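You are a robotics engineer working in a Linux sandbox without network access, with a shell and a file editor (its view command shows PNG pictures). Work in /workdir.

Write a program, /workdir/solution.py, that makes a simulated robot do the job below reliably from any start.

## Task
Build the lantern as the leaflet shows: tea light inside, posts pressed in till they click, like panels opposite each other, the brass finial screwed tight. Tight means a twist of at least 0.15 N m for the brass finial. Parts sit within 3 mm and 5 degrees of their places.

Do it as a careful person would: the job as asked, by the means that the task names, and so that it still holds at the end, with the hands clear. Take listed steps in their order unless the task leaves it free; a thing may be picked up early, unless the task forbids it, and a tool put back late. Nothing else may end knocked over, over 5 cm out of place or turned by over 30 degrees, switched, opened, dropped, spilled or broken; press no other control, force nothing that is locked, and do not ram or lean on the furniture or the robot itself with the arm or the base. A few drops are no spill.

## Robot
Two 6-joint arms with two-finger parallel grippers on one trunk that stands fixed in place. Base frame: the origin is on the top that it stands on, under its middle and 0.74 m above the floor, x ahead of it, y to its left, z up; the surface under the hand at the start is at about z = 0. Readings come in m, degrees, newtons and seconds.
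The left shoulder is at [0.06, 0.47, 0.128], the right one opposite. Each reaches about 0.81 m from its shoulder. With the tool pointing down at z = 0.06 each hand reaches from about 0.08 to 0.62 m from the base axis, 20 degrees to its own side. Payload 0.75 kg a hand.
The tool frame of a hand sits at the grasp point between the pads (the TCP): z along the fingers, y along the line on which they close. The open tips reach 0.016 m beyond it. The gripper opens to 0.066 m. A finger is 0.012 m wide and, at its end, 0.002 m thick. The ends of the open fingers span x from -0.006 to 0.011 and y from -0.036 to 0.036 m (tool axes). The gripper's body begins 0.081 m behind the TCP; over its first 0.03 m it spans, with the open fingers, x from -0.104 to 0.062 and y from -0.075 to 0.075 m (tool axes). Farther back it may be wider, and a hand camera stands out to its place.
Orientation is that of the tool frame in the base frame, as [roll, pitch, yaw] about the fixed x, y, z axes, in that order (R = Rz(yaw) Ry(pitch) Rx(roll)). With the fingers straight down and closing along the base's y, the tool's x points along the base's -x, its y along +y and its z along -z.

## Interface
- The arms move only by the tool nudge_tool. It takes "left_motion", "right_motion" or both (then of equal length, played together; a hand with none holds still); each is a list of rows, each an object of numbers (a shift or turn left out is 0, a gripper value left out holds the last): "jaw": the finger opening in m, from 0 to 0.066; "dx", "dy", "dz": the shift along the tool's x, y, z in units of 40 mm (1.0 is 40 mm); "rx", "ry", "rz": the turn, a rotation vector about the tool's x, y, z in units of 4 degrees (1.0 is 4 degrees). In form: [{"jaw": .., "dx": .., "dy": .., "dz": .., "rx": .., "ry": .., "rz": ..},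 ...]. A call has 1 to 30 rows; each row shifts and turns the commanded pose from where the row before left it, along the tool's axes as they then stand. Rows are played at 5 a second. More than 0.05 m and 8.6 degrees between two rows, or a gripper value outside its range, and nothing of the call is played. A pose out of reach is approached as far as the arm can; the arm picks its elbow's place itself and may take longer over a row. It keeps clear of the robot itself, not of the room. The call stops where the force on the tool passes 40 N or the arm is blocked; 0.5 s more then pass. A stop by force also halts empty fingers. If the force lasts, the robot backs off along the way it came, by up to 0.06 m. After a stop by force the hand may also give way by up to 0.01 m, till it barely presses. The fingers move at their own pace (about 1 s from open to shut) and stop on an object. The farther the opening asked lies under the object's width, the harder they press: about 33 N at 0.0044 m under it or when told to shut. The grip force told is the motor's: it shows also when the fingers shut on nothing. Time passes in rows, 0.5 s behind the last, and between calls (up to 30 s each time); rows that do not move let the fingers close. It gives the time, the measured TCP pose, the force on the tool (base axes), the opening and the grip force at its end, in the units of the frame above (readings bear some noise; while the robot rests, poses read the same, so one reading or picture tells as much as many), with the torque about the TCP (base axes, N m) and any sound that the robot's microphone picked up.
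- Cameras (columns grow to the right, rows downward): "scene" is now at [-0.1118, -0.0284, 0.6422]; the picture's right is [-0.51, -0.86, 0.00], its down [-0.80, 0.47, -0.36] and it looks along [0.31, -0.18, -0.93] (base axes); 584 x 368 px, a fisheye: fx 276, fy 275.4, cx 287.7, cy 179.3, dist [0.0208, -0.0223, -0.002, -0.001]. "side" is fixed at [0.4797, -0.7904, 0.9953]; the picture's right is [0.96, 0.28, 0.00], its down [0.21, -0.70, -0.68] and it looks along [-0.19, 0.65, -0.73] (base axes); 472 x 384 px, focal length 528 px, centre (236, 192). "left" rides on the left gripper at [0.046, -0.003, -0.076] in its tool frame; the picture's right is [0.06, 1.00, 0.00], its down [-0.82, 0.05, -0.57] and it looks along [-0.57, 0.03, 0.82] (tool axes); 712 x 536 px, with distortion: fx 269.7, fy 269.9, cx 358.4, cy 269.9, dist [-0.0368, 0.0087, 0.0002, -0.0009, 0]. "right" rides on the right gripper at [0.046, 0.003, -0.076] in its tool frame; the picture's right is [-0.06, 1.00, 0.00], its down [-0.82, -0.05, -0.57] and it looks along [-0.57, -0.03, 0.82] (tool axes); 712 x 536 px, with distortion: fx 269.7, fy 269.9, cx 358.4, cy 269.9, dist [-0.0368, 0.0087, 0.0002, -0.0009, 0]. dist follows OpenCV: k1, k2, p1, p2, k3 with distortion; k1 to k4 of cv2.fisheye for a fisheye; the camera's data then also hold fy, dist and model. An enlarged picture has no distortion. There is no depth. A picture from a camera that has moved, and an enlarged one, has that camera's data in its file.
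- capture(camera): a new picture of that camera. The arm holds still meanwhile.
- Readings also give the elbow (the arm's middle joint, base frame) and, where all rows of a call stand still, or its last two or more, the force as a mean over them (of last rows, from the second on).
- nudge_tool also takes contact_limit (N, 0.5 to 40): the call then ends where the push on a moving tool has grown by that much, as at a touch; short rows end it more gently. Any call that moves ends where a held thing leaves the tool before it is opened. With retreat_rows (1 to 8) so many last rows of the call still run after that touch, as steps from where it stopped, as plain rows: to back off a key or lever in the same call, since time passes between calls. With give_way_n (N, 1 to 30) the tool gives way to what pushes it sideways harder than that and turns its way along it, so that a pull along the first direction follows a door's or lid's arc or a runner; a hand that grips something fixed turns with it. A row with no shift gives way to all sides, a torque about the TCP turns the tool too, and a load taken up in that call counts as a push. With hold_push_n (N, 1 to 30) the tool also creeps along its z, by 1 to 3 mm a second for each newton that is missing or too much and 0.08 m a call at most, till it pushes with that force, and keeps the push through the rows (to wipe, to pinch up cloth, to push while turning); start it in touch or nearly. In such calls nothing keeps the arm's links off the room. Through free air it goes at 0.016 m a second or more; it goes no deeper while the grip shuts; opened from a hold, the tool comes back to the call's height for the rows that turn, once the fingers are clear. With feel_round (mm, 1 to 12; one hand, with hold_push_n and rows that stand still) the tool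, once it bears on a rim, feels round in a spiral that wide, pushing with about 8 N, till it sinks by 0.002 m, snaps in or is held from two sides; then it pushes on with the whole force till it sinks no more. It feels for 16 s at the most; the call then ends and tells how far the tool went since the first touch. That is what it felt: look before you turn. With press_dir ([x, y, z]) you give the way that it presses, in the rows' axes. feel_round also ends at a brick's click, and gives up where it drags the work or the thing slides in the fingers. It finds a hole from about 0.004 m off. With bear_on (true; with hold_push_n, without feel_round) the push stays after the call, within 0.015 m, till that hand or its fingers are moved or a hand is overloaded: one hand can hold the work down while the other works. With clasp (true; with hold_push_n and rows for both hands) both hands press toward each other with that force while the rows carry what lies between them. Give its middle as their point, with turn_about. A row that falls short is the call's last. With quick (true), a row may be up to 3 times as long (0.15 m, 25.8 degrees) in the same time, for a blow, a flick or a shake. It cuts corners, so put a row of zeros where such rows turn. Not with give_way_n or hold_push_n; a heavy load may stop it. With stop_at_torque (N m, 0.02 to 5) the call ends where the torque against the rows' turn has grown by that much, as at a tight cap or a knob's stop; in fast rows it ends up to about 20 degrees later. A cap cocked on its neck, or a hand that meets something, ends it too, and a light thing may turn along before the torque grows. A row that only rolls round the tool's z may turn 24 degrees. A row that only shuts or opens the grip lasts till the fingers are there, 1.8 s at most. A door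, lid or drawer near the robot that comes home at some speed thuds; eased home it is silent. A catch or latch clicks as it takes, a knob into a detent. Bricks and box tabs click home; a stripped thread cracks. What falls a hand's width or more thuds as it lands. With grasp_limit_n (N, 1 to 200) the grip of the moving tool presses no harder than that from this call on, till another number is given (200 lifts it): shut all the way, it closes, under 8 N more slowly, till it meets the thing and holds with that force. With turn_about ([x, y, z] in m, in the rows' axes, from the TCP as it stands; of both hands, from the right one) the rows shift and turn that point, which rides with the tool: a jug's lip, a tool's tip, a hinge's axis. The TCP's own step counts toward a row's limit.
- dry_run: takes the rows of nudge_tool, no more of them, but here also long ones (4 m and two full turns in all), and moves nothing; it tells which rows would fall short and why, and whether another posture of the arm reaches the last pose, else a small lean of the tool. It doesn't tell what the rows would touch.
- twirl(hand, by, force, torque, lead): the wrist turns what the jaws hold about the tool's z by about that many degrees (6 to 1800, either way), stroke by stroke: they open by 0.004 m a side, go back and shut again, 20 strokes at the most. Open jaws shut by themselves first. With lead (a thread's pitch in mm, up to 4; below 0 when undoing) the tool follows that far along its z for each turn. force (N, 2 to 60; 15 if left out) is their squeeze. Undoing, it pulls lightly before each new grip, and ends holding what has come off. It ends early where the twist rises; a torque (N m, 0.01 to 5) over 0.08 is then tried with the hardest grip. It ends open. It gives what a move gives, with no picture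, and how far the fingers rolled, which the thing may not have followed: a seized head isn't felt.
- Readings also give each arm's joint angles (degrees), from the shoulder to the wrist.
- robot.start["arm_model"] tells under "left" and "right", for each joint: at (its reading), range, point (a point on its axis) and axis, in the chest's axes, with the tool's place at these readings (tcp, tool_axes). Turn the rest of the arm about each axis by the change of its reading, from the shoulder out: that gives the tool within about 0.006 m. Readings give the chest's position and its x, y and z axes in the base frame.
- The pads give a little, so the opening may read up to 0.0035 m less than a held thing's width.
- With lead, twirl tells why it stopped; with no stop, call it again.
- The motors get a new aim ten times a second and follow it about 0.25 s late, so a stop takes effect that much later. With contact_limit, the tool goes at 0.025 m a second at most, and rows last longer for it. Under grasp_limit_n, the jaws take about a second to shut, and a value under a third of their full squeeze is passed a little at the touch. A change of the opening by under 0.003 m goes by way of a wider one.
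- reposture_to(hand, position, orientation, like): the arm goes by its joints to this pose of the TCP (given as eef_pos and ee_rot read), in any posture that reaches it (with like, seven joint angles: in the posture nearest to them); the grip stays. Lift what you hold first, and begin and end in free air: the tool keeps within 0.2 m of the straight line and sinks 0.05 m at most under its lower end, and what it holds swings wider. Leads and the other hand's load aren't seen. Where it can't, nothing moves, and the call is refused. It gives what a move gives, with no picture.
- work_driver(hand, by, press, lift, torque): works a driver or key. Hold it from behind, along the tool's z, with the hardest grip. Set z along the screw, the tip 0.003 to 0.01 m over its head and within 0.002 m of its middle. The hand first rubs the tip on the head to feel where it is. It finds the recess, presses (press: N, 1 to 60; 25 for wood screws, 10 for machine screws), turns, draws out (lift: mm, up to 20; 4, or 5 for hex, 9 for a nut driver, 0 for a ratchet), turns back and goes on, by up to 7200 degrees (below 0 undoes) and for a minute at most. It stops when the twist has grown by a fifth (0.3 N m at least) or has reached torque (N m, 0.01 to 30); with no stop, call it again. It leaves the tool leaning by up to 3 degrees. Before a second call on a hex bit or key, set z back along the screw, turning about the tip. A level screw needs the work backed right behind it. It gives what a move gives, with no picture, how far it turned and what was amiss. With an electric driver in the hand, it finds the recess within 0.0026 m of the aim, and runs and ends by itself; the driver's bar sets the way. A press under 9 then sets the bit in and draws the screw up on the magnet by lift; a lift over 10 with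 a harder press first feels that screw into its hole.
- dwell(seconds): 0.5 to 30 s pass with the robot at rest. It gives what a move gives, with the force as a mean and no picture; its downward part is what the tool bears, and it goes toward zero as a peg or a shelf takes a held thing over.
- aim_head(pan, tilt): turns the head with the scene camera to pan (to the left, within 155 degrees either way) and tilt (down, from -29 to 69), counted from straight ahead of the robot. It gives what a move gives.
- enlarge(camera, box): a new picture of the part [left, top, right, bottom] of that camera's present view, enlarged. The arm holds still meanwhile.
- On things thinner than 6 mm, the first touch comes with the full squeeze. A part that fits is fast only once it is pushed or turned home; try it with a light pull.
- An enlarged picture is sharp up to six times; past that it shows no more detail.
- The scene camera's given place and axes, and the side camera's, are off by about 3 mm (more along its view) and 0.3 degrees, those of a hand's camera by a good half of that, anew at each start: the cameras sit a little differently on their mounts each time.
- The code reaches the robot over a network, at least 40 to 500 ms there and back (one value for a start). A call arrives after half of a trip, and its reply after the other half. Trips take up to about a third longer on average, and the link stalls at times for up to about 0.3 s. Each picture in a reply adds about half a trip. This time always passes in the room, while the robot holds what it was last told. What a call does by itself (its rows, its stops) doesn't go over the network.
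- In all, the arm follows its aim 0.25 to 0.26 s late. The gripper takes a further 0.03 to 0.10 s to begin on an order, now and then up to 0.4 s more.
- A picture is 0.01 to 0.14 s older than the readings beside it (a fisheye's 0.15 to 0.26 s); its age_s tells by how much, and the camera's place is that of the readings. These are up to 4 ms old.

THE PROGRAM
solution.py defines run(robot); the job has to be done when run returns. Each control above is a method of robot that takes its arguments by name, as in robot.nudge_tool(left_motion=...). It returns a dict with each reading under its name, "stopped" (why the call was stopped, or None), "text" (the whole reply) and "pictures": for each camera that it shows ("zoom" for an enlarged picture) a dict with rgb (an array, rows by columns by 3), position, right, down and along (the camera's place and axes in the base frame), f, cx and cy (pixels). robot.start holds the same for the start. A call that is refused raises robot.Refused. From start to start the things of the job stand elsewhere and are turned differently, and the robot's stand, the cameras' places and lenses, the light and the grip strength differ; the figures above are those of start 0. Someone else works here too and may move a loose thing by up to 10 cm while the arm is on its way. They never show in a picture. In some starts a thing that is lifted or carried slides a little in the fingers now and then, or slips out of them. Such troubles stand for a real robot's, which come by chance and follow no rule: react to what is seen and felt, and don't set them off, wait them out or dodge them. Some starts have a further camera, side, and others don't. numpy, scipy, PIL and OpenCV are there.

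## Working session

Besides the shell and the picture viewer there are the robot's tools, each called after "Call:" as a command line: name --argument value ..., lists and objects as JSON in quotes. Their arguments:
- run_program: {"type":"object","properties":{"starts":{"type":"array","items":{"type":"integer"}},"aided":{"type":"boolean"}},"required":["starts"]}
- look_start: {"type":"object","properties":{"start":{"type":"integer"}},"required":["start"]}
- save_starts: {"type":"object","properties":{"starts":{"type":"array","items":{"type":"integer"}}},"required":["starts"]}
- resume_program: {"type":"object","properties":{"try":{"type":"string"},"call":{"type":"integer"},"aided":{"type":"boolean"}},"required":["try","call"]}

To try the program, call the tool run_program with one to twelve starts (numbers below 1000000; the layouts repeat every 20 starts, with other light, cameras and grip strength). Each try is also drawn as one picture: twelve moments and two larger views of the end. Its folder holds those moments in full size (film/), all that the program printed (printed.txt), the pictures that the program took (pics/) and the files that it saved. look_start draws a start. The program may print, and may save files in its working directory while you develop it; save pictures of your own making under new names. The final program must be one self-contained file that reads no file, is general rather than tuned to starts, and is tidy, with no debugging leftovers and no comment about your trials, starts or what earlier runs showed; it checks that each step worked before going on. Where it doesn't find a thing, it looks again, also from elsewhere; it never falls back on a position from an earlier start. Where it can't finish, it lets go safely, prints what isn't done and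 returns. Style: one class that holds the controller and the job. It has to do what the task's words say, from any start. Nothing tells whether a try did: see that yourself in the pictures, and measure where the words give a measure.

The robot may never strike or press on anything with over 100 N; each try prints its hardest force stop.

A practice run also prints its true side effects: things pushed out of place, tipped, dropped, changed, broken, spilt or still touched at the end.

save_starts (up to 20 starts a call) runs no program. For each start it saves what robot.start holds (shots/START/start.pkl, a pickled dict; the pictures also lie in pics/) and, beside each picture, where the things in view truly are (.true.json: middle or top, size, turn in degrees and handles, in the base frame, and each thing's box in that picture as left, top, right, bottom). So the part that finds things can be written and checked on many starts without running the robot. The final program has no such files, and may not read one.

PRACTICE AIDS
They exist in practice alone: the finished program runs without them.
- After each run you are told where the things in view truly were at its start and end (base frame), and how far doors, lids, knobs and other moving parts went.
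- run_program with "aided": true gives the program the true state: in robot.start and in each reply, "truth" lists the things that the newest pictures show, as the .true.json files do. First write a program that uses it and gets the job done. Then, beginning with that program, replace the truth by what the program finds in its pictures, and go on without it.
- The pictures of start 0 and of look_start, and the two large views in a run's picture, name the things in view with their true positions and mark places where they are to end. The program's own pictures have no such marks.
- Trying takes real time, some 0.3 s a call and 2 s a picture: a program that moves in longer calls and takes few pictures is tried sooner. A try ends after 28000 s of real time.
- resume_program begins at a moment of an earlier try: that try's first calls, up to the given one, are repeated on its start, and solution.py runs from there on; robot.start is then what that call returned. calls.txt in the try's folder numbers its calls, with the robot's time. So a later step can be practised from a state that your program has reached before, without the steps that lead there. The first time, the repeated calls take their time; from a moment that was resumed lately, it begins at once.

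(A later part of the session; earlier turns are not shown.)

Call:
run_program --starts '[702,704,708,710,712,714,718,719,725,731,733,736]'

```text
start 702: the program ran to its end; ended at 1147 s after 570 calls; force stops 0; side effects: none; picture: runs/038_start702/film.png
truly, at the start (base frame, m): battery tea light middle [0.483, -0.066, 0.029], turned 140.0 degrees; copper tree panel middle [0.258, -0.1, 0.061], turned -90.0 degrees; gold sunburst panel middle [0.31, -0.1, 0.061], turned -90.0 degrees; copper tree panel middle [0.362, -0.1, 0.061], turned -90.0 degrees; gold sunburst panel middle [0.414, -0.1, 0.061], turned -90.0 degrees; lantern roof middle [0.437, 0.327, 0.038], turned -87.0 degrees; copper roof step middle [0.444, 0.099, 0.015], turned 147.0 degrees; black roof step middle [0.491, 0.183, 0.015], turned 131.0 degrees; grooved post middle [0.265, 0.275, 0.071], turned -90.0 degrees; grooved post middle [0.32, 0.275, 0.071], turned -90.0 degrees; grooved post middle [0.265, 0.33, 0.071], turned -90.0 degrees; grooved post middle [0.32, 0.33, 0.071], turned -90.0 degrees; brass finial middle [0.424, 0.159, 0.027], turned 32.0 degrees; lantern base middle [0.315, 0.105, 0.02], turned -90.0 degrees; lantern project board middle [0.365, 0.105, 0.015], turned -90.0 degrees; blue t-shirt middle [0.459, -0.309, 0.038]
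truly, at the end (base frame, m): battery tea light middle [0.315, 0.105, 0.041], turned 51.0 degrees; copper tree panel middle [0.315, 0.153, 0.083], turned -1.0 degrees; gold sunburst panel middle [0.363, 0.104, 0.083], turned -91.0 degrees; copper tree panel middle [0.315, 0.057, 0.083], turned -1.0 degrees; gold sunburst panel middle [0.267, 0.105, 0.083], turned -91.0 degrees; lantern roof middle [0.315, 0.105, 0.165], turned 179.0 degrees; copper roof step middle [0.315, 0.104, 0.164], turned 178.0 degrees; black roof step middle [0.315, 0.105, 0.176], turned 89.0 degrees; grooved post middle [0.267, 0.057, 0.083], turned 180.0 degrees; grooved post middle [0.267, 0.153, 0.083], turned 180.0 degrees; grooved post middle [0.363, 0.056, 0.083], turned 180.0 degrees; grooved post middle [0.363, 0.152, 0.083], turned -90.0 degrees; brass finial middle [0.315, 0.105, 0.2], turned 13.0 degrees; red t-shirt middle [0.45, 0.529, 0.039]; blue t-shirt middle [0.459, -0.309, 0.038]; white shirt tray middle [0.455, 0.525, 0.025], turned -90.0 degrees
The lantern is built, its posts have clicked, and its finial took 0.23 N m.

start 704: the program ran to its end; ended at 1227 s after 705 calls; force stops 0; side effects: none; picture: runs/038_start704/film.png
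truly, at the start (base frame, m): battery tea light middle [0.38, 0.09, 0.029], turned -43.0 degrees; copper tree panel middle [0.208, -0.2, 0.061], turned -90.0 degrees; gold sunburst panel middle [0.26, -0.2, 0.061], turned -90.0 degrees; copper tree panel middle [0.312, -0.2, 0.061], turned -90.0 degrees; gold sunburst panel middle [0.364, -0.2, 0.061], turned -90.0 degrees; lantern roof middle [0.387, 0.227, 0.038], turned -87.0 degrees; copper roof step middle [0.382, 0.001, 0.015], turned -71.0 degrees; black roof step middle [0.44, -0.066, 0.015], turned 162.0 degrees; grooved post middle [0.215, 0.175, 0.071], turned -90.0 degrees; grooved post middle [0.27, 0.175, 0.071], turned -90.0 degrees; grooved post middle [0.215, 0.23, 0.071], turned -90.0 degrees; grooved post middle [0.27, 0.23, 0.071], turned -90.0 degrees; brass finial middle [0.129, 0.151, 0.018], turned 176.0 degrees; lantern project board middle [0.315, 0.005, 0.015], turned -90.0 degrees; lantern base middle [0.265, 0.005, 0.02], turned -90.0 degrees; red t-shirt middle [0.4, 0.429, 0.039]
truly, at the end (base frame, m): battery tea light middle [0.265, 0.006, 0.041], turned -63.0 degrees; copper tree panel middle [0.265, 0.053, 0.083], turned -1.0 degrees; gold sunburst panel middle [0.313, 0.005, 0.083], turned -91.0 degrees; copper tree panel middle [0.265, -0.043, 0.083], turned 179.0 degrees; gold sunburst panel middle [0.217, 0.005, 0.083], turned -90.0 degrees; lantern roof middle [0.265, 0.005, 0.165], turned 179.0 degrees; copper roof step middle [0.264, 0.006, 0.164], turned -91.0 degrees; black roof step middle [0.265, 0.006, 0.176], turned -91.0 degrees; grooved post middle [0.313, 0.053, 0.083], turned 180.0 degrees; grooved post middle [0.217, 0.053, 0.083], turned -90.0 degrees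; grooved post middle [0.313, -0.043, 0.083], turned -90.0 degrees; grooved post middle [0.217, -0.043, 0.083], turned -90.0 degrees; brass finial middle [0.265, 0.005, 0.2], turned -139.0 degrees; red t-shirt middle [0.4, 0.429, 0.039]; blue t-shirt middle [0.409, -0.41, 0.038]; grey shirt tray middle [0.405, -0.415, 0.025], turned -90.0 degrees
The lantern is built, its posts have clicked, and its finial took 0.28 N m.

start 708: the program ran to its end; ended at 951 s after 616 calls; force stops 0; side effects: none; picture: runs/038_start708/film.png
truly, at the start (base frame, m): battery tea light middle [0.361, 0.158, 0.029], turned 1.0 degrees; copper tree panel middle [0.208, -0.15, 0.061], turned -90.0 degrees; gold sunburst panel middle [0.26, -0.15, 0.061], turned -90.0 degrees; copper tree panel middle [0.312, -0.15, 0.061], turned -90.0 degrees; gold sunburst panel middle [0.364, -0.15, 0.061], turned -90.0 degrees; lantern roof middle [0.387, 0.277, 0.038], turned -87.0 degrees; copper roof step middle [0.413, -0.116, 0.015], turned 174.0 degrees; black roof step middle [0.447, 0.146, 0.015], turned 10.0 degrees; grooved post middle [0.215, 0.225, 0.071], turned -90.0 degrees; grooved post middle [0.27, 0.225, 0.071], turned -90.0 degrees; grooved post middle [0.215, 0.28, 0.071], turned -90.0 degrees; grooved post middle [0.27, 0.28, 0.071], turned -90.0 degrees; brass finial middle [0.358, -0.074, 0.027], turned 99.0 degrees; lantern project board middle [0.315, 0.055, 0.015], turned -90.0 degrees; lantern base middle [0.265, 0.055, 0.02], turned -90.0 degrees; blue t-shirt middle [0.409, -0.359, 0.038]
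truly, at the end (base frame, m): battery tea light middle [0.266, 0.056, 0.041], turned -14.0 degrees; copper tree panel middle [0.266, 0.104, 0.083], turned -1.0 degrees; gold sunburst panel middle [0.313, 0.055, 0.083], turned -91.0 degrees; copper tree panel middle [0.265, 0.008, 0.083], turned 179.0 degrees; gold sunburst panel middle [0.217, 0.056, 0.083], turned -91.0 degrees; lantern roof middle [0.265, 0.056, 0.165], turned 179.0 degrees; copper roof step middle [0.266, 0.056, 0.164], turned -92.0 degrees; black roof step middle [0.265, 0.056, 0.176], turned -93.0 degrees; grooved post middle [0.217, 0.008, 0.083], turned -180.0 degrees; grooved post middle [0.217, 0.104, 0.083], turned 180.0 degrees; grooved post middle [0.313, 0.007, 0.083], turned 180.0 degrees; grooved post middle [0.313, 0.103, 0.083], turned -90.0 degrees; brass finial middle [0.265, 0.056, 0.2], turned 90.0 degrees; red t-shirt middle [0.4, 0.479, 0.039]; blue t-shirt middle [0.409, -0.359, 0.038]; white shirt tray middle [0.405, 0.475, 0.025], turned -90.0 degrees
The lantern is built, its posts have clicked, and its finial took 0.27 N m.

start 710: the program ran to its end; ended at 1031 s after 625 calls; force stops 0; side effects: none; picture: runs/038_start710/film.png
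truly, at the start (base frame, m): battery tea light middle [0.148, -0.052, 0.024], turned -45.0 degrees; copper tree panel middle [0.208, -0.2, 0.061], turned -90.0 degrees; gold sunburst panel middle [0.26, -0.2, 0.061], turned -90.0 degrees; copper tree panel middle [0.312, -0.2, 0.061], turned -90.0 degrees; gold sunburst panel middle [0.364, -0.2, 0.061], turned -90.0 degrees; lantern roof middle [0.182, 0.325, 0.035], turned 95.0 degrees; copper roof step middle [0.43, 0.011, 0.015], turned -18.0 degrees; black roof step middle [0.242, 0.108, 0.015], turned 177.0 degrees; grooved post middle [0.215, 0.175, 0.071], turned -90.0 degrees; grooved post middle [0.27, 0.175, 0.071], turned -90.0 degrees; grooved post middle [0.215, 0.23, 0.071], turned -90.0 degrees; grooved post middle [0.27, 0.23, 0.071], turned -90.0 degrees; brass finial middle [0.392, -0.067, 0.027], turned -72.0 degrees; lantern base middle [0.265, 0.005, 0.02], turned -90.0 degrees; lantern project board middle [0.315, 0.005, 0.015], turned -90.0 degrees; lantern leaflet middle [0.575, 0.005, 0.133], turned -90.0 degrees
truly, at the end (base frame, m): battery tea light middle [0.265, 0.003, 0.041], turned 42.0 degrees; copper tree panel middle [0.266, 0.052, 0.083], turned -1.0 degrees; gold sunburst panel middle [0.313, 0.003, 0.083], turned -91.0 degrees; copper tree panel middle [0.264, -0.044, 0.083], turned 179.0 degrees; gold sunburst panel middle [0.217, 0.004, 0.083], turned -91.0 degrees; lantern roof middle [0.265, 0.003, 0.165], turned -1.0 degrees; copper roof step middle [0.265, 0.004, 0.164], turned -1.0 degrees; black roof step middle [0.264, 0.003, 0.176], turned 179.0 degrees; grooved post middle [0.314, 0.051, 0.083], turned 179.0 degrees; grooved post middle [0.218, 0.052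, 0.083], turned -91.0 degrees; grooved post middle [0.313, -0.045, 0.083], turned -91.0 degrees; grooved post middle [0.217, -0.044, 0.083], turned -91.0 degrees; brass finial middle [0.265, 0.003, 0.2], turned -83.0 degrees; blue t-shirt middle [0.409, -0.409, 0.038]; red t-shirt middle [0.4, 0.429, 0.039]; grey shirt tray middle [0.405, -0.415, 0.025], turned -90.0 degrees
The lantern is built, its posts have clicked, and its finial took 0.20 N m.

start 712: the program ran to its end; ended at 898 s after 545 calls; force stops 0; side effects: none; picture: runs/038_start712/film.png
truly, at the start (base frame, m): battery tea light middle [0.098, 0.114, 0.024], turned -135.0 degrees; copper tree panel middle [0.158, -0.15, 0.061], turned -90.0 degrees; gold sunburst panel middle [0.21, -0.15, 0.061], turned -90.0 degrees; copper tree panel middle [0.262, -0.15, 0.061], turned -90.0 degrees; gold sunburst panel middle [0.314, -0.15, 0.061], turned -90.0 degrees; lantern roof middle [0.337, 0.277, 0.038], turned -87.0 degrees; copper roof step middle [0.113, -0.173, 0.015], turned -53.0 degrees; black roof step middle [0.138, 0.348, 0.015], turned -118.0 degrees; grooved post middle [0.165, 0.225, 0.071], turned -90.0 degrees; grooved post middle [0.22, 0.225, 0.071], turned -90.0 degrees; grooved post middle [0.165, 0.28, 0.071], turned -90.0 degrees; grooved post middle [0.22, 0.28, 0.071], turned -90.0 degrees; brass finial middle [0.174, 0.187, 0.027], turned -10.0 degrees; lantern project board middle [0.265, 0.055, 0.015], turned -90.0 degrees; lantern base middle [0.215, 0.055, 0.02], turned -90.0 degrees; lantern leaflet middle [0.529, 0.077, 0.133], turned -91.0 degrees
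truly, at the end (base frame, m): battery tea light middle [0.216, 0.054, 0.041], turned -61.0 degrees; copper tree panel middle [0.216, 0.103, 0.083], turned -1.0 degrees; gold sunburst panel middle [0.263, 0.054, 0.083], turned -91.0 degrees; copper tree panel middle [0.215, 0.007, 0.083], turned 179.0 degrees; gold sunburst panel middle [0.167, 0.056, 0.083], turned -91.0 degrees; lantern roof middle [0.215, 0.055, 0.165], turned 179.0 degrees; copper roof step middle [0.215, 0.055, 0.164], turned -1.0 degrees; black roof step middle [0.216, 0.055, 0.176], turned -92.0 degrees; grooved post middle [0.263, 0.103, 0.083], turned 180.0 degrees; grooved post middle [0.167, 0.103, 0.083], turned -90.0 degrees; grooved post middle [0.167, 0.007, 0.083], turned -91.0 degrees; grooved post middle [0.263, 0.007, 0.083], turned -90.0 degrees; brass finial middle [0.215, 0.055, 0.2], turned 149.0 degrees; red t-shirt middle [0.35, 0.479, 0.039]; blue t-shirt middle [0.359, -0.359, 0.038]; white shirt tray middle [0.355, 0.475, 0.025], turned -90.0 degrees
The lantern is built, its posts have clicked, and its finial took 0.24 N m.

start 714: the program ran to its end; ended at 1058 s after 596 calls; force stops 0; side effects: none; picture: runs/038_start714/film.png
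truly, at the start (base frame, m): battery tea light middle [0.316, -0.054, 0.029], turned 127.0 degrees; copper tree panel middle [0.208, -0.15, 0.061], turned -90.0 degrees; gold sunburst panel middle [0.26, -0.15, 0.061], turned -90.0 degrees; copper tree panel middle [0.312, -0.15, 0.061], turned -90.0 degrees; gold sunburst panel middle [0.364, -0.15, 0.061], turned -90.0 degrees; lantern roof middle [0.387, 0.277, 0.038], turned -87.0 degrees; copper roof step middle [0.082, -0.13, 0.006], turned -33.0 degrees; black roof step middle [0.38, 0.102, 0.015], turned -118.0 degrees; grooved post middle [0.215, 0.225, 0.071], turned -90.0 degrees; grooved post middle [0.27, 0.225, 0.071], turned -90.0 degrees; grooved post middle [0.215, 0.28, 0.071], turned -90.0 degrees; grooved post middle [0.27, 0.28, 0.071], turned -90.0 degrees; brass finial middle [0.427, -0.197, 0.027], turned 3.0 degrees; lantern base middle [0.265, 0.055, 0.02], turned -90.0 degrees; lantern project board middle [0.315, 0.055, 0.015], turned -90.0 degrees; lantern leaflet middle [0.579, 0.063, 0.133], turned -91.0 degrees
truly, at the end (base frame, m): battery tea light middle [0.266, 0.055, 0.041], turned 127.0 degrees; copper tree panel middle [0.265, 0.103, 0.083], turned 0.0 degrees; gold sunburst panel middle [0.313, 0.055, 0.083], turned -90.0 degrees; copper tree panel middle [0.265, 0.007, 0.083], turned 180.0 degrees; gold sunburst panel middle [0.217, 0.055, 0.083], turned -90.0 degrees; lantern roof middle [0.265, 0.056, 0.165], turned 180.0 degrees; copper roof step middle [0.264, 0.056, 0.164], turned 1.0 degrees; black roof step middle [0.264, 0.056, 0.176], turned -91.0 degrees; grooved post middle [0.217, 0.007, 0.083], turned -180.0 degrees; grooved post middle [0.217, 0.103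, 0.083], turned -180.0 degrees; grooved post middle [0.313, 0.007, 0.083], turned -180.0 degrees; grooved post middle [0.313, 0.103, 0.083], turned -90.0 degrees; brass finial middle [0.265, 0.056, 0.2], turned -63.0 degrees; red t-shirt middle [0.4, 0.479, 0.039]; blue t-shirt middle [0.409, -0.36, 0.038]; white shirt tray middle [0.405, 0.475, 0.025], turned -90.0 degrees
The lantern is built, its posts have clicked, and its finial took 0.24 N m.

start 718: the program ran to its end; ended at 1071 s after 586 calls; force stops 0; side effects: none; picture: runs/038_start718/film.png
truly, at the start (base frame, m): battery tea light middle [0.05, 0.203, 0.025], turned 64.0 degrees; copper tree panel middle [0.108, -0.25, 0.061], turned -90.0 degrees; gold sunburst panel middle [0.16, -0.25, 0.061], turned -90.0 degrees; copper tree panel middle [0.212, -0.25, 0.061], turned -90.0 degrees; gold sunburst panel middle [0.264, -0.25, 0.061], turned -90.0 degrees; lantern roof middle [0.287, 0.177, 0.038], turned -87.0 degrees; copper roof step middle [0.319, -0.183, 0.015], turned 64.0 degrees; black roof step middle [0.031, -0.131, 0.006], turned -49.0 degrees; grooved post middle [0.115, 0.125, 0.071], turned -90.0 degrees; grooved post middle [0.17, 0.125, 0.071], turned -90.0 degrees; grooved post middle [0.115, 0.18, 0.071], turned -90.0 degrees; grooved post middle [0.17, 0.18, 0.071], turned -90.0 degrees; brass finial middle [0.152, -0.165, 0.027], turned -95.0 degrees; lantern leaflet middle [0.481, -0.035, 0.133], turned -90.0 degrees; lantern project board middle [0.215, -0.045, 0.015], turned -90.0 degrees; lantern base middle [0.165, -0.045, 0.02], turned -90.0 degrees
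truly, at the end (base frame, m): battery tea light middle [0.165, -0.047, 0.041], turned 137.0 degrees; copper tree panel middle [0.164, 0.002, 0.083], turned -179.0 degrees; gold sunburst panel middle [0.213, -0.045, 0.083], turned -89.0 degrees; copper tree panel middle [0.166, -0.094, 0.083], turned -179.0 degrees; gold sunburst panel middle [0.117, -0.047, 0.083], turned -89.0 degrees; lantern roof middle [0.165, -0.046, 0.165], turned -89.0 degrees; copper roof step middle [0.165, -0.046, 0.164], turned 90.0 degrees; black roof step middle [0.165, -0.046, 0.176], turned 180.0 degrees; grooved post middle [0.214, -0.093, 0.083], turned -89.0 degrees; grooved post middle [0.118, -0.095, 0.083], turned -89.0 degrees; grooved post middle [0.212, 0.003, 0.083], turned -178.0 degrees; grooved post middle [0.116, 0.001, 0.083], turned -179.0 degrees; brass finial middle [0.165, -0.046, 0.2], turned -60.0 degrees; red t-shirt middle [0.3, 0.379, 0.039]; blue t-shirt middle [0.309, -0.46, 0.038]; grey shirt tray middle [0.305, -0.465, 0.025], turned -90.0 degrees
The lantern is built, its posts have clicked, and its finial took 0.23 N m.

start 719: the program ran to its end; ended at 995 s after 585 calls; force stops 0; side effects: none; picture: runs/038_start719/film.png
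truly, at the start (base frame, m): battery tea light middle [0.257, -0.065, 0.029], turned -89.0 degrees; copper tree panel middle [0.208, -0.15, 0.061], turned -90.0 degrees; gold sunburst panel middle [0.26, -0.15, 0.061], turned -90.0 degrees; copper tree panel middle [0.312, -0.15, 0.061], turned -90.0 degrees; gold sunburst panel middle [0.364, -0.15, 0.061], turned -90.0 degrees; lantern roof middle [0.387, 0.277, 0.038], turned -87.0 degrees; copper roof step middle [0.405, 0.108, 0.015], turned -30.0 degrees; black roof step middle [0.405, -0.135, 0.015], turned -100.0 degrees; grooved post middle [0.215, 0.225, 0.071], turned -90.0 degrees; grooved post middle [0.27, 0.225, 0.071], turned -90.0 degrees; grooved post middle [0.215, 0.28, 0.071], turned -90.0 degrees; grooved post middle [0.27, 0.28, 0.071], turned -90.0 degrees; brass finial middle [0.197, -0.221, 0.027], turned 101.0 degrees; lantern base middle [0.265, 0.055, 0.02], turned -90.0 degrees; lantern project board middle [0.315, 0.055, 0.015], turned -90.0 degrees; blue t-shirt middle [0.409, -0.359, 0.038]
truly, at the end (base frame, m): battery tea light middle [0.265, 0.054, 0.041], turned -87.0 degrees; copper tree panel middle [0.265, 0.103, 0.083], turned -1.0 degrees; gold sunburst panel middle [0.312, 0.054, 0.083], turned -91.0 degrees; copper tree panel middle [0.264, 0.007, 0.083], turned 179.0 degrees; gold sunburst panel middle [0.216, 0.055, 0.083], turned -91.0 degrees; lantern roof middle [0.264, 0.055, 0.165], turned -91.0 degrees; copper roof step middle [0.264, 0.055, 0.164], turned -1.0 degrees; black roof step middle [0.264, 0.055, 0.176], turned 178.0 degrees; grooved post middle [0.313, 0.102, 0.083], turned 179.0 degrees; grooved post middle [0.217, 0.103, 0.083], turned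 -90.0 degrees; grooved post middle [0.312, 0.006, 0.083], turned -90.0 degrees; grooved post middle [0.216, 0.007, 0.083], turned -90.0 degrees; brass finial middle [0.264, 0.055, 0.2], turned 155.0 degrees; red t-shirt middle [0.4, 0.479, 0.039]; blue t-shirt middle [0.409, -0.359, 0.038]; white shirt tray middle [0.405, 0.475, 0.025], turned -90.0 degrees
The lantern is built, its posts have clicked, and its finial took 0.25 N m.

start 725: the program ran to its end; ended at 1057 s after 646 calls; force stops 0; side effects: none; picture: runs/038_start725/film.png
truly, at the start (base frame, m): battery tea light middle [0.179, 0.159, 0.029], turned -71.0 degrees; copper tree panel middle [0.158, -0.15, 0.061], turned -90.0 degrees; gold sunburst panel middle [0.21, -0.15, 0.061], turned -90.0 degrees; copper tree panel middle [0.262, -0.15, 0.061], turned -90.0 degrees; gold sunburst panel middle [0.314, -0.15, 0.061], turned -90.0 degrees; lantern roof middle [0.337, 0.277, 0.038], turned -87.0 degrees; copper roof step middle [0.346, -0.062, 0.015], turned 165.0 degrees; black roof step middle [0.394, 0.006, 0.015], turned 160.0 degrees; grooved post middle [0.165, 0.225, 0.071], turned -90.0 degrees; grooved post middle [0.22, 0.225, 0.071], turned -90.0 degrees; grooved post middle [0.165, 0.28, 0.071], turned -90.0 degrees; grooved post middle [0.22, 0.28, 0.071], turned -90.0 degrees; brass finial middle [0.205, -0.234, 0.027], turned -147.0 degrees; lantern base middle [0.215, 0.055, 0.02], turned -90.0 degrees; lantern leaflet middle [0.525, 0.055, 0.133], turned -90.0 degrees; lantern project board middle [0.265, 0.055, 0.015], turned -90.0 degrees
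truly, at the end (base frame, m): battery tea light middle [0.215, 0.056, 0.041], turned -85.0 degrees; copper tree panel middle [0.216, 0.104, 0.083], turned 0.0 degrees; gold sunburst panel middle [0.264, 0.056, 0.083], turned -90.0 degrees; copper tree panel middle [0.216, 0.008, 0.083], turned 180.0 degrees; gold sunburst panel middle [0.168, 0.056, 0.083], turned -90.0 degrees; lantern roof middle [0.215, 0.056, 0.165], turned -90.0 degrees; copper roof step middle [0.215, 0.056, 0.164], turned 179.0 degrees; black roof step middle [0.215, 0.055, 0.176], turned 89.0 degrees; grooved post middle [0.264, 0.104, 0.083], turned 180.0 degrees; grooved post middle [0.168, 0.104, 0.083], turned -90.0 degrees; grooved post middle [0.167, 0.008, 0.083], turned -90.0 degrees; grooved post middle [0.264, 0.008, 0.083], turned -90.0 degrees; brass finial middle [0.215, 0.056, 0.2], turned 85.0 degrees; red t-shirt middle [0.35, 0.479, 0.039]; blue t-shirt middle [0.359, -0.36, 0.038]; white shirt tray middle [0.355, 0.475, 0.025], turned -90.0 degrees
The lantern is built, its posts have clicked, and its finial took 0.32 N m.

start 731: the program ran to its end; ended at 1036 s after 595 calls; force stops 0; side effects: none; picture: runs/038_start731/film.png
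truly, at the start (base frame, m): battery tea light middle [0.359, -0.111, 0.029], turned 45.0 degrees; copper tree panel middle [0.258, -0.2, 0.061], turned -90.0 degrees; gold sunburst panel middle [0.31, -0.2, 0.061], turned -90.0 degrees; copper tree panel middle [0.362, -0.2, 0.061], turned -90.0 degrees; gold sunburst panel middle [0.414, -0.2, 0.061], turned -90.0 degrees; lantern roof middle [0.437, 0.227, 0.038], turned -87.0 degrees; copper roof step middle [0.418, -0.043, 0.015], turned -94.0 degrees; black roof step middle [0.466, -0.202, 0.015], turned -153.0 degrees; grooved post middle [0.265, 0.175, 0.071], turned -90.0 degrees; grooved post middle [0.32, 0.175, 0.071], turned -90.0 degrees; grooved post middle [0.265, 0.23, 0.071], turned -90.0 degrees; grooved post middle [0.32, 0.23, 0.071], turned -90.0 degrees; brass finial middle [0.098, -0.186, 0.018], turned -168.0 degrees; lantern base middle [0.315, 0.005, 0.02], turned -90.0 degrees; lantern project board middle [0.365, 0.005, 0.015], turned -90.0 degrees; blue t-shirt middle [0.459, -0.409, 0.038]
truly, at the end (base frame, m): battery tea light middle [0.317, 0.004, 0.041], turned 58.0 degrees; copper tree panel middle [0.317, 0.057, 0.084], turned -2.0 degrees; gold sunburst panel middle [0.366, 0.002, 0.084], turned -91.0 degrees; copper tree panel middle [0.316, -0.047, 0.084], turned 179.0 degrees; gold sunburst panel middle [0.263, 0.005, 0.084], turned -92.0 degrees; lantern roof middle [0.307, 0.003, 0.165], turned -143.0 degrees; copper roof step middle [0.307, 0.003, 0.165], turned 37.0 degrees; black roof step middle [0.307, 0.003, 0.177], turned -53.0 degrees; grooved post middle [0.262, -0.048, 0.084], turned 179.0 degrees; grooved post middle [0.266, 0.057, 0.084], turned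 179.0 degrees; grooved post middle [0.365, -0.047, 0.084], turned 179.0 degrees; grooved post middle [0.366, 0.055, 0.084], turned -91.0 degrees; brass finial middle [0.307, 0.003, 0.202], turned 54.0 degrees; red t-shirt middle [0.45, 0.429, 0.039]; blue t-shirt middle [0.459, -0.409, 0.038]; grey shirt tray middle [0.455, -0.415, 0.025], turned -90.0 degrees
Stopped: the finial is nowhere to be seen.
Not done: fitting the finial, clicking every post home, tightening the finial.

start 733: the program ran to its end; ended at 1046 s after 677 calls; force stops 0; side effects: none; picture: runs/038_start733/film.png
truly, at the start (base frame, m): battery tea light middle [0.176, -0.099, 0.029], turned -177.0 degrees; copper tree panel middle [0.208, -0.2, 0.061], turned -90.0 degrees; gold sunburst panel middle [0.26, -0.2, 0.061], turned -90.0 degrees; copper tree panel middle [0.312, -0.2, 0.061], turned -90.0 degrees; gold sunburst panel middle [0.364, -0.2, 0.061], turned -90.0 degrees; lantern roof middle [0.387, 0.227, 0.038], turned -87.0 degrees; copper roof step middle [0.409, 0.117, 0.015], turned 0.0 degrees; black roof step middle [0.153, -0.01, 0.012], turned -51.0 degrees; grooved post middle [0.215, 0.175, 0.071], turned -90.0 degrees; grooved post middle [0.27, 0.175, 0.071], turned -90.0 degrees; grooved post middle [0.215, 0.23, 0.071], turned -90.0 degrees; grooved post middle [0.27, 0.23, 0.071], turned -90.0 degrees; brass finial middle [0.34, -0.117, 0.027], turned 87.0 degrees; lantern base middle [0.265, 0.005, 0.02], turned -90.0 degrees; lantern project board middle [0.315, 0.005, 0.015], turned -90.0 degrees; lantern leaflet middle [0.575, 0.005, 0.133], turned -90.0 degrees
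truly, at the end (base frame, m): battery tea light middle [0.265, 0.004, 0.041], turned -168.0 degrees; copper tree panel middle [0.265, 0.053, 0.083], turned -1.0 degrees; gold sunburst panel middle [0.313, 0.004, 0.083], turned -91.0 degrees; copper tree panel middle [0.264, -0.043, 0.083], turned 179.0 degrees; gold sunburst panel middle [0.217, 0.006, 0.083], turned -91.0 degrees; lantern roof middle [0.265, 0.005, 0.165], turned 179.0 degrees; copper roof step middle [0.265, 0.005, 0.164], turned -2.0 degrees; black roof step middle [0.265, 0.005, 0.176], turned 88.0 degrees; grooved post middle [0.313, 0.052, 0.083], turned 180.0 degrees; grooved post middle [0.217, 0.053, 0.083], turned -91.0 degrees; grooved post middle [0.312, -0.044, 0.083], turned -91.0 degrees; grooved post middle [0.216, -0.042, 0.083], turned -91.0 degrees; brass finial middle [0.265, 0.005, 0.2], turned 135.0 degrees; red t-shirt middle [0.4, 0.429, 0.039]; blue t-shirt middle [0.409, -0.41, 0.038]; grey shirt tray middle [0.405, -0.415, 0.025], turned -90.0 degrees
The lantern is built, its posts have clicked, and its finial took 0.23 N m.

start 736: the program ran to its end; ended at 1202 s after 613 calls; force stops 0; side effects: none; picture: runs/038_start736/film.png
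truly, at the start (base frame, m): battery tea light middle [0.218, 0.335, 0.029], turned -122.0 degrees; copper tree panel middle [0.158, -0.15, 0.061], turned -90.0 degrees; gold sunburst panel middle [0.21, -0.15, 0.061], turned -90.0 degrees; copper tree panel middle [0.262, -0.15, 0.061], turned -90.0 degrees; gold sunburst panel middle [0.314, -0.15, 0.061], turned -90.0 degrees; lantern roof middle [0.337, 0.277, 0.038], turned -87.0 degrees; copper roof step middle [0.172, -0.051, 0.015], turned -97.0 degrees; black roof step middle [0.393, 0.157, 0.015], turned -22.0 degrees; grooved post middle [0.165, 0.225, 0.071], turned -90.0 degrees; grooved post middle [0.22, 0.225, 0.071], turned -90.0 degrees; grooved post middle [0.165, 0.28, 0.071], turned -90.0 degrees; grooved post middle [0.22, 0.28, 0.071], turned -90.0 degrees; brass finial middle [0.075, 0.021, 0.009], turned 36.0 degrees; blue t-shirt middle [0.359, -0.36, 0.038]; grey shirt tray middle [0.355, -0.365, 0.025], turned -90.0 degrees; red t-shirt middle [0.35, 0.479, 0.039]
truly, at the end (base frame, m): battery tea light middle [0.216, 0.056, 0.041], turned -76.0 degrees; copper tree panel middle [0.216, 0.103, 0.083], turned -1.0 degrees; gold sunburst panel middle [0.263, 0.055, 0.083], turned -91.0 degrees; copper tree panel middle [0.215, 0.007, 0.083], turned 179.0 degrees; gold sunburst panel middle [0.167, 0.056, 0.083], turned -91.0 degrees; lantern roof middle [0.215, 0.055, 0.165], turned 179.0 degrees; copper roof step middle [0.216, 0.056, 0.164], turned -91.0 degrees; black roof step middle [0.215, 0.056, 0.176], turned -92.0 degrees; grooved post middle [0.263, 0.103, 0.083], turned 179.0 degrees; grooved post middle [0.167, 0.104, 0.083], turned -91.0 degrees; grooved post middle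 [0.167, 0.008, 0.083], turned -90.0 degrees; grooved post middle [0.263, 0.007, 0.083], turned -91.0 degrees; brass finial middle [0.215, 0.055, 0.2], turned 59.0 degrees; red t-shirt middle [0.35, 0.479, 0.039]; blue t-shirt middle [0.359, -0.36, 0.038]; white shirt tray middle [0.355, 0.475, 0.025], turned -90.0 degrees
The lantern is built, its posts have clicked, and its finial took 0.36 N m.
```

View /workdir/runs/038_start731/film.png

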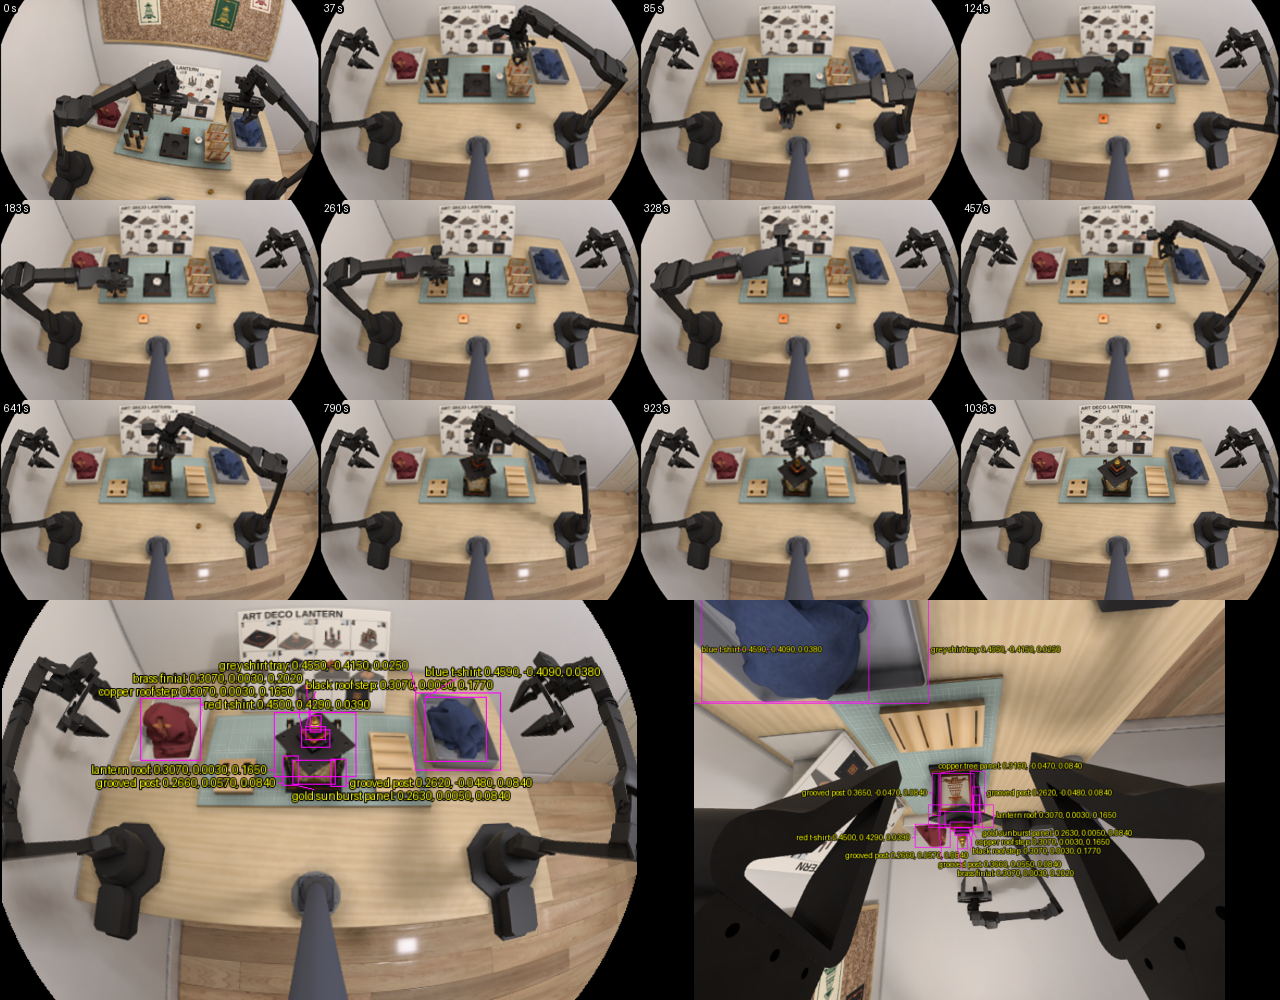

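```bash
cd /workdir/runs/038_start731; ls | head; ls pics | wc -l; ls pics | grep png | tail -60 | tr '\n' ' '; echo; sed -n '440,545p' calls.txt | cut -c1-150
```

```text
calls.txt
film
film.png
pics
printed.txt
solution.py
322
331_zoom.png 338_zoom.png 339_zoom.png 340_zoom.png 349_zoom.png 350_zoom.png 351_zoom.png 355_zoom.png 362_zoom.png 363_zoom.png 364_zoom.png 375_zoom.png 376_zoom.png 377_zoom.png 379_zoom.png 387_zoom.png 388_zoom.png 389_zoom.png 406_zoom.png 407_zoom.png 408_zoom.png 412_zoom.png 419_zoom.png 420_zoom.png 421_zoom.png 441_zoom.png 442_zoom.png 443_zoom.png 445_zoom.png 452_zoom.png 453_zoom.png 454_zoom.png 461_zoom.png 462_zoom.png 463_zoom.png 472_zoom.png 491_zoom.png 508_zoom.png 524_zoom.png 541_zoom.png 551_zoom.png 568_zoom.png 579_zoom.png 588_zoom.png 596_zoom.png 607_zoom.png 617_zoom.png 618_zoom.png 621_zoom.png 624_zoom.png 625_zoom.png 627_zoom.png 631_zoom.png 633_zoom.png 635_zoom.png 638_zoom.png 640_zoom.png 642_zoom.png 645_zoom.png 648_zoom.png 
440 729.5 s nudge_tool
441 730.7 s nudge_tool
442 732.0 s nudge_tool
443 735.7 s nudge_tool
444 735.9 s enlarge
445 738.2 s nudge_tool
446 740.1 s nudge_tool
447 741.9 s nudge_tool
448 742.8 s nudge_tool
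449 744.1 s nudge_tool
450 744.9 s nudge_tool
451 749.8 s nudge_tool
452 750.7 s nudge_tool
453 756.0 s nudge_tool
454 756.9 s nudge_tool
455 760.1 s nudge_tool
456 761.1 s nudge_tool
457 762.4 s nudge_tool
458 763.9 s nudge_tool
459 767.6 s nudge_tool
460 767.8 s enlarge
461 770.1 s nudge_tool
462 772.0 s nudge_tool
463 772.9 s nudge_tool
464 774.1 s nudge_tool
465 775.0 s nudge_tool
466 779.1 s nudge_tool
467 780.0 s nudge_tool
468 783.6 s nudge_tool
469 784.5 s nudge_tool
470 787.8 s nudge_tool
471 788.7 s nudge_tool
472 790.0 s nudge_tool
473 791.7 s nudge_tool
474 794.9 s nudge_tool
475 795.2 s enlarge
476 797.5 s nudge_tool
477 799.4 s nudge_tool
478 801.3 s nudge_tool
479 803.1 s nudge_tool
480 804.0 s nudge_tool
481 805.3 s nudge_tool
482 806.2 s nudge_tool
483 811.1 s nudge_tool
484 812.0 s nudge_tool
485 815.2 s nudge_tool
486 816.1 s nudge_tool
487 821.3 s nudge_tool
488 822.2 s nudge_tool
489 823.5 s nudge_tool
490 825.0 s nudge_tool
491 828.4 s nudge_tool
492 828.6 s enlarge
493 830.9 s nudge_tool
494 832.7 s nudge_tool
495 834.6 s nudge_tool
496 836.4 s nudge_tool
497 837.3 s nudge_tool
498 838.2 s nudge_tool
499 839.1 s nudge_tool
500 839.9 s nudge_tool
501 840.1 s enlarge
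502 842.4 s nudge_tool
503 844.3 s nudge_tool
504 846.2 s nudge_tool
505 848.1 s nudge_tool
506 849.0 s nudge_tool
507 850.3 s nudge_tool
508 851.1 s nudge_tool
509 856.0 s nudge_tool
510 856.9 s nudge_tool
511 861.3 s nudge_tool
512 862.3 s nudge_tool
513 867.2 s nudge_tool
514 868.1 s nudge_tool
515 869.3 s nudge_tool
516 870.8 s nudge_tool
517 874.1 s nudge_tool
518 874.2 s enlarge
519 876.7 s nudge_tool
520 878.6 s nudge_tool
521 880.5 s nudge_tool
522 882.4 s nudge_tool
523 883.2 s nudge_tool
524 884.5 s nudge_tool
525 885.4 s nudge_tool
526 886.9 s nudge_tool
527 887.8 s nudge_tool
528 888.0 s enlarge
529 890.3 s nudge_tool
530 892.2 s nudge_tool
531 894.1 s nudge_tool
532 896.0 s nudge_tool
533 896.8 s nudge_tool
534 897.7 s nudge_tool
535 898.5 s nudge_tool
536 900.0 s nudge_tool
537 900.2 s enlarge
538 902.5 s nudge_tool
539 904.4 s nudge_tool
540 905.3 s nudge_tool
541 906.9 s nudge_tool
542 907.8 s nudge_tool
543 909.3 s nudge_tool
544 910.6 s nudge_tool
545 910.7 s enlarge
```

```bash
cd /workdir/runs/038_start731; python3 - <<'E'
import cv2,numpy as np
ns=[355,412,452,461,463,472,491,508,524,541,551,568]
ims=[]
for n in ns:
    im=cv2.imread(f'pics/{n}_zoom.png'); im=(255*(im/255)**0.6).astype(np.uint8); im=cv2.resize(im,(400,300),interpolation=cv2.INTER_AREA); cv2.putText(im,str(n),(5,20),0,0.7,(0,255,255),2); ims.append(im)
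cv2.imwrite('/tmp/a.png',np.vstack([np.hstack(ims[i:i+4]) for i in (0,4,8)]))
E
grep -n enlarge calls.txt | sed -n '125,150p' | tr '\n' ';'; sed -n '395,444p' calls.txt | tr '\n' ';' | sed 's/ s nudge_tool//g'; ls film
```

```text
400:400 662.3 s enlarge;406:406 675.5 s enlarge;407:407 675.9 s enlarge;408:408 676.2 s enlarge;415:415 687.5 s enlarge;416:416 687.9 s enlarge;417:417 688.6 s enlarge;426:426 703.4 s enlarge;444:444 735.9 s enlarge;460:460 767.8 s enlarge;475:475 795.2 s enlarge;492:492 828.6 s enlarge;501:501 840.1 s enlarge;518:518 874.2 s enlarge;528:528 888.0 s enlarge;537:537 900.2 s enlarge;545:545 910.7 s enlarge;555:555 924.9 s enlarge;565:565 939.6 s enlarge;566:566 939.9 s enlarge;569:569 953.5 s enlarge;572:572 962.4 s enlarge;573:573 962.7 s enlarge;575:575 969.5 s enlarge;578:578 982.8 s enlarge;580:580 989.5 s enlarge;395 655.8;396 655.9 s enlarge;397 656.3 s enlarge;398 656.8 s enlarge;399 662.1;400 662.3 s enlarge;401 664.2;402 666.1;403 667.2;404 668.9;405 675.3;406 675.5 s enlarge;407 675.9 s enlarge;408 676.2 s enlarge;409 678.8;410 680.7;411 682.6;412 684.5;413 685.9;414 687.4;415 687.5 s enlarge;416 687.9 s enlarge;417 688.6 s enlarge;418 691.1;419 693.0;420 694.8;421 696.3;422 697.2;423 698.5;424 700.2;425 703.2;426 703.4 s enlarge;427 705.7;428 707.6;429 709.5;430 710.4;431 712.0;432 712.9;433 717.0;434 717.8;435 721.9;436 722.8;437 726.9;438 727.7;439 728.6;440 729.5;441 730.7;442 732.0;443 735.7;444 735.9 s enlarge;00_0s.png
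01_37s.png
02_85s.png
03_124s.png
04_183s.png
05_261s.png
06_328s.png
07_457s.png
08_641s.png
09_790s.png
10_923s.png
11_1036s.png
```

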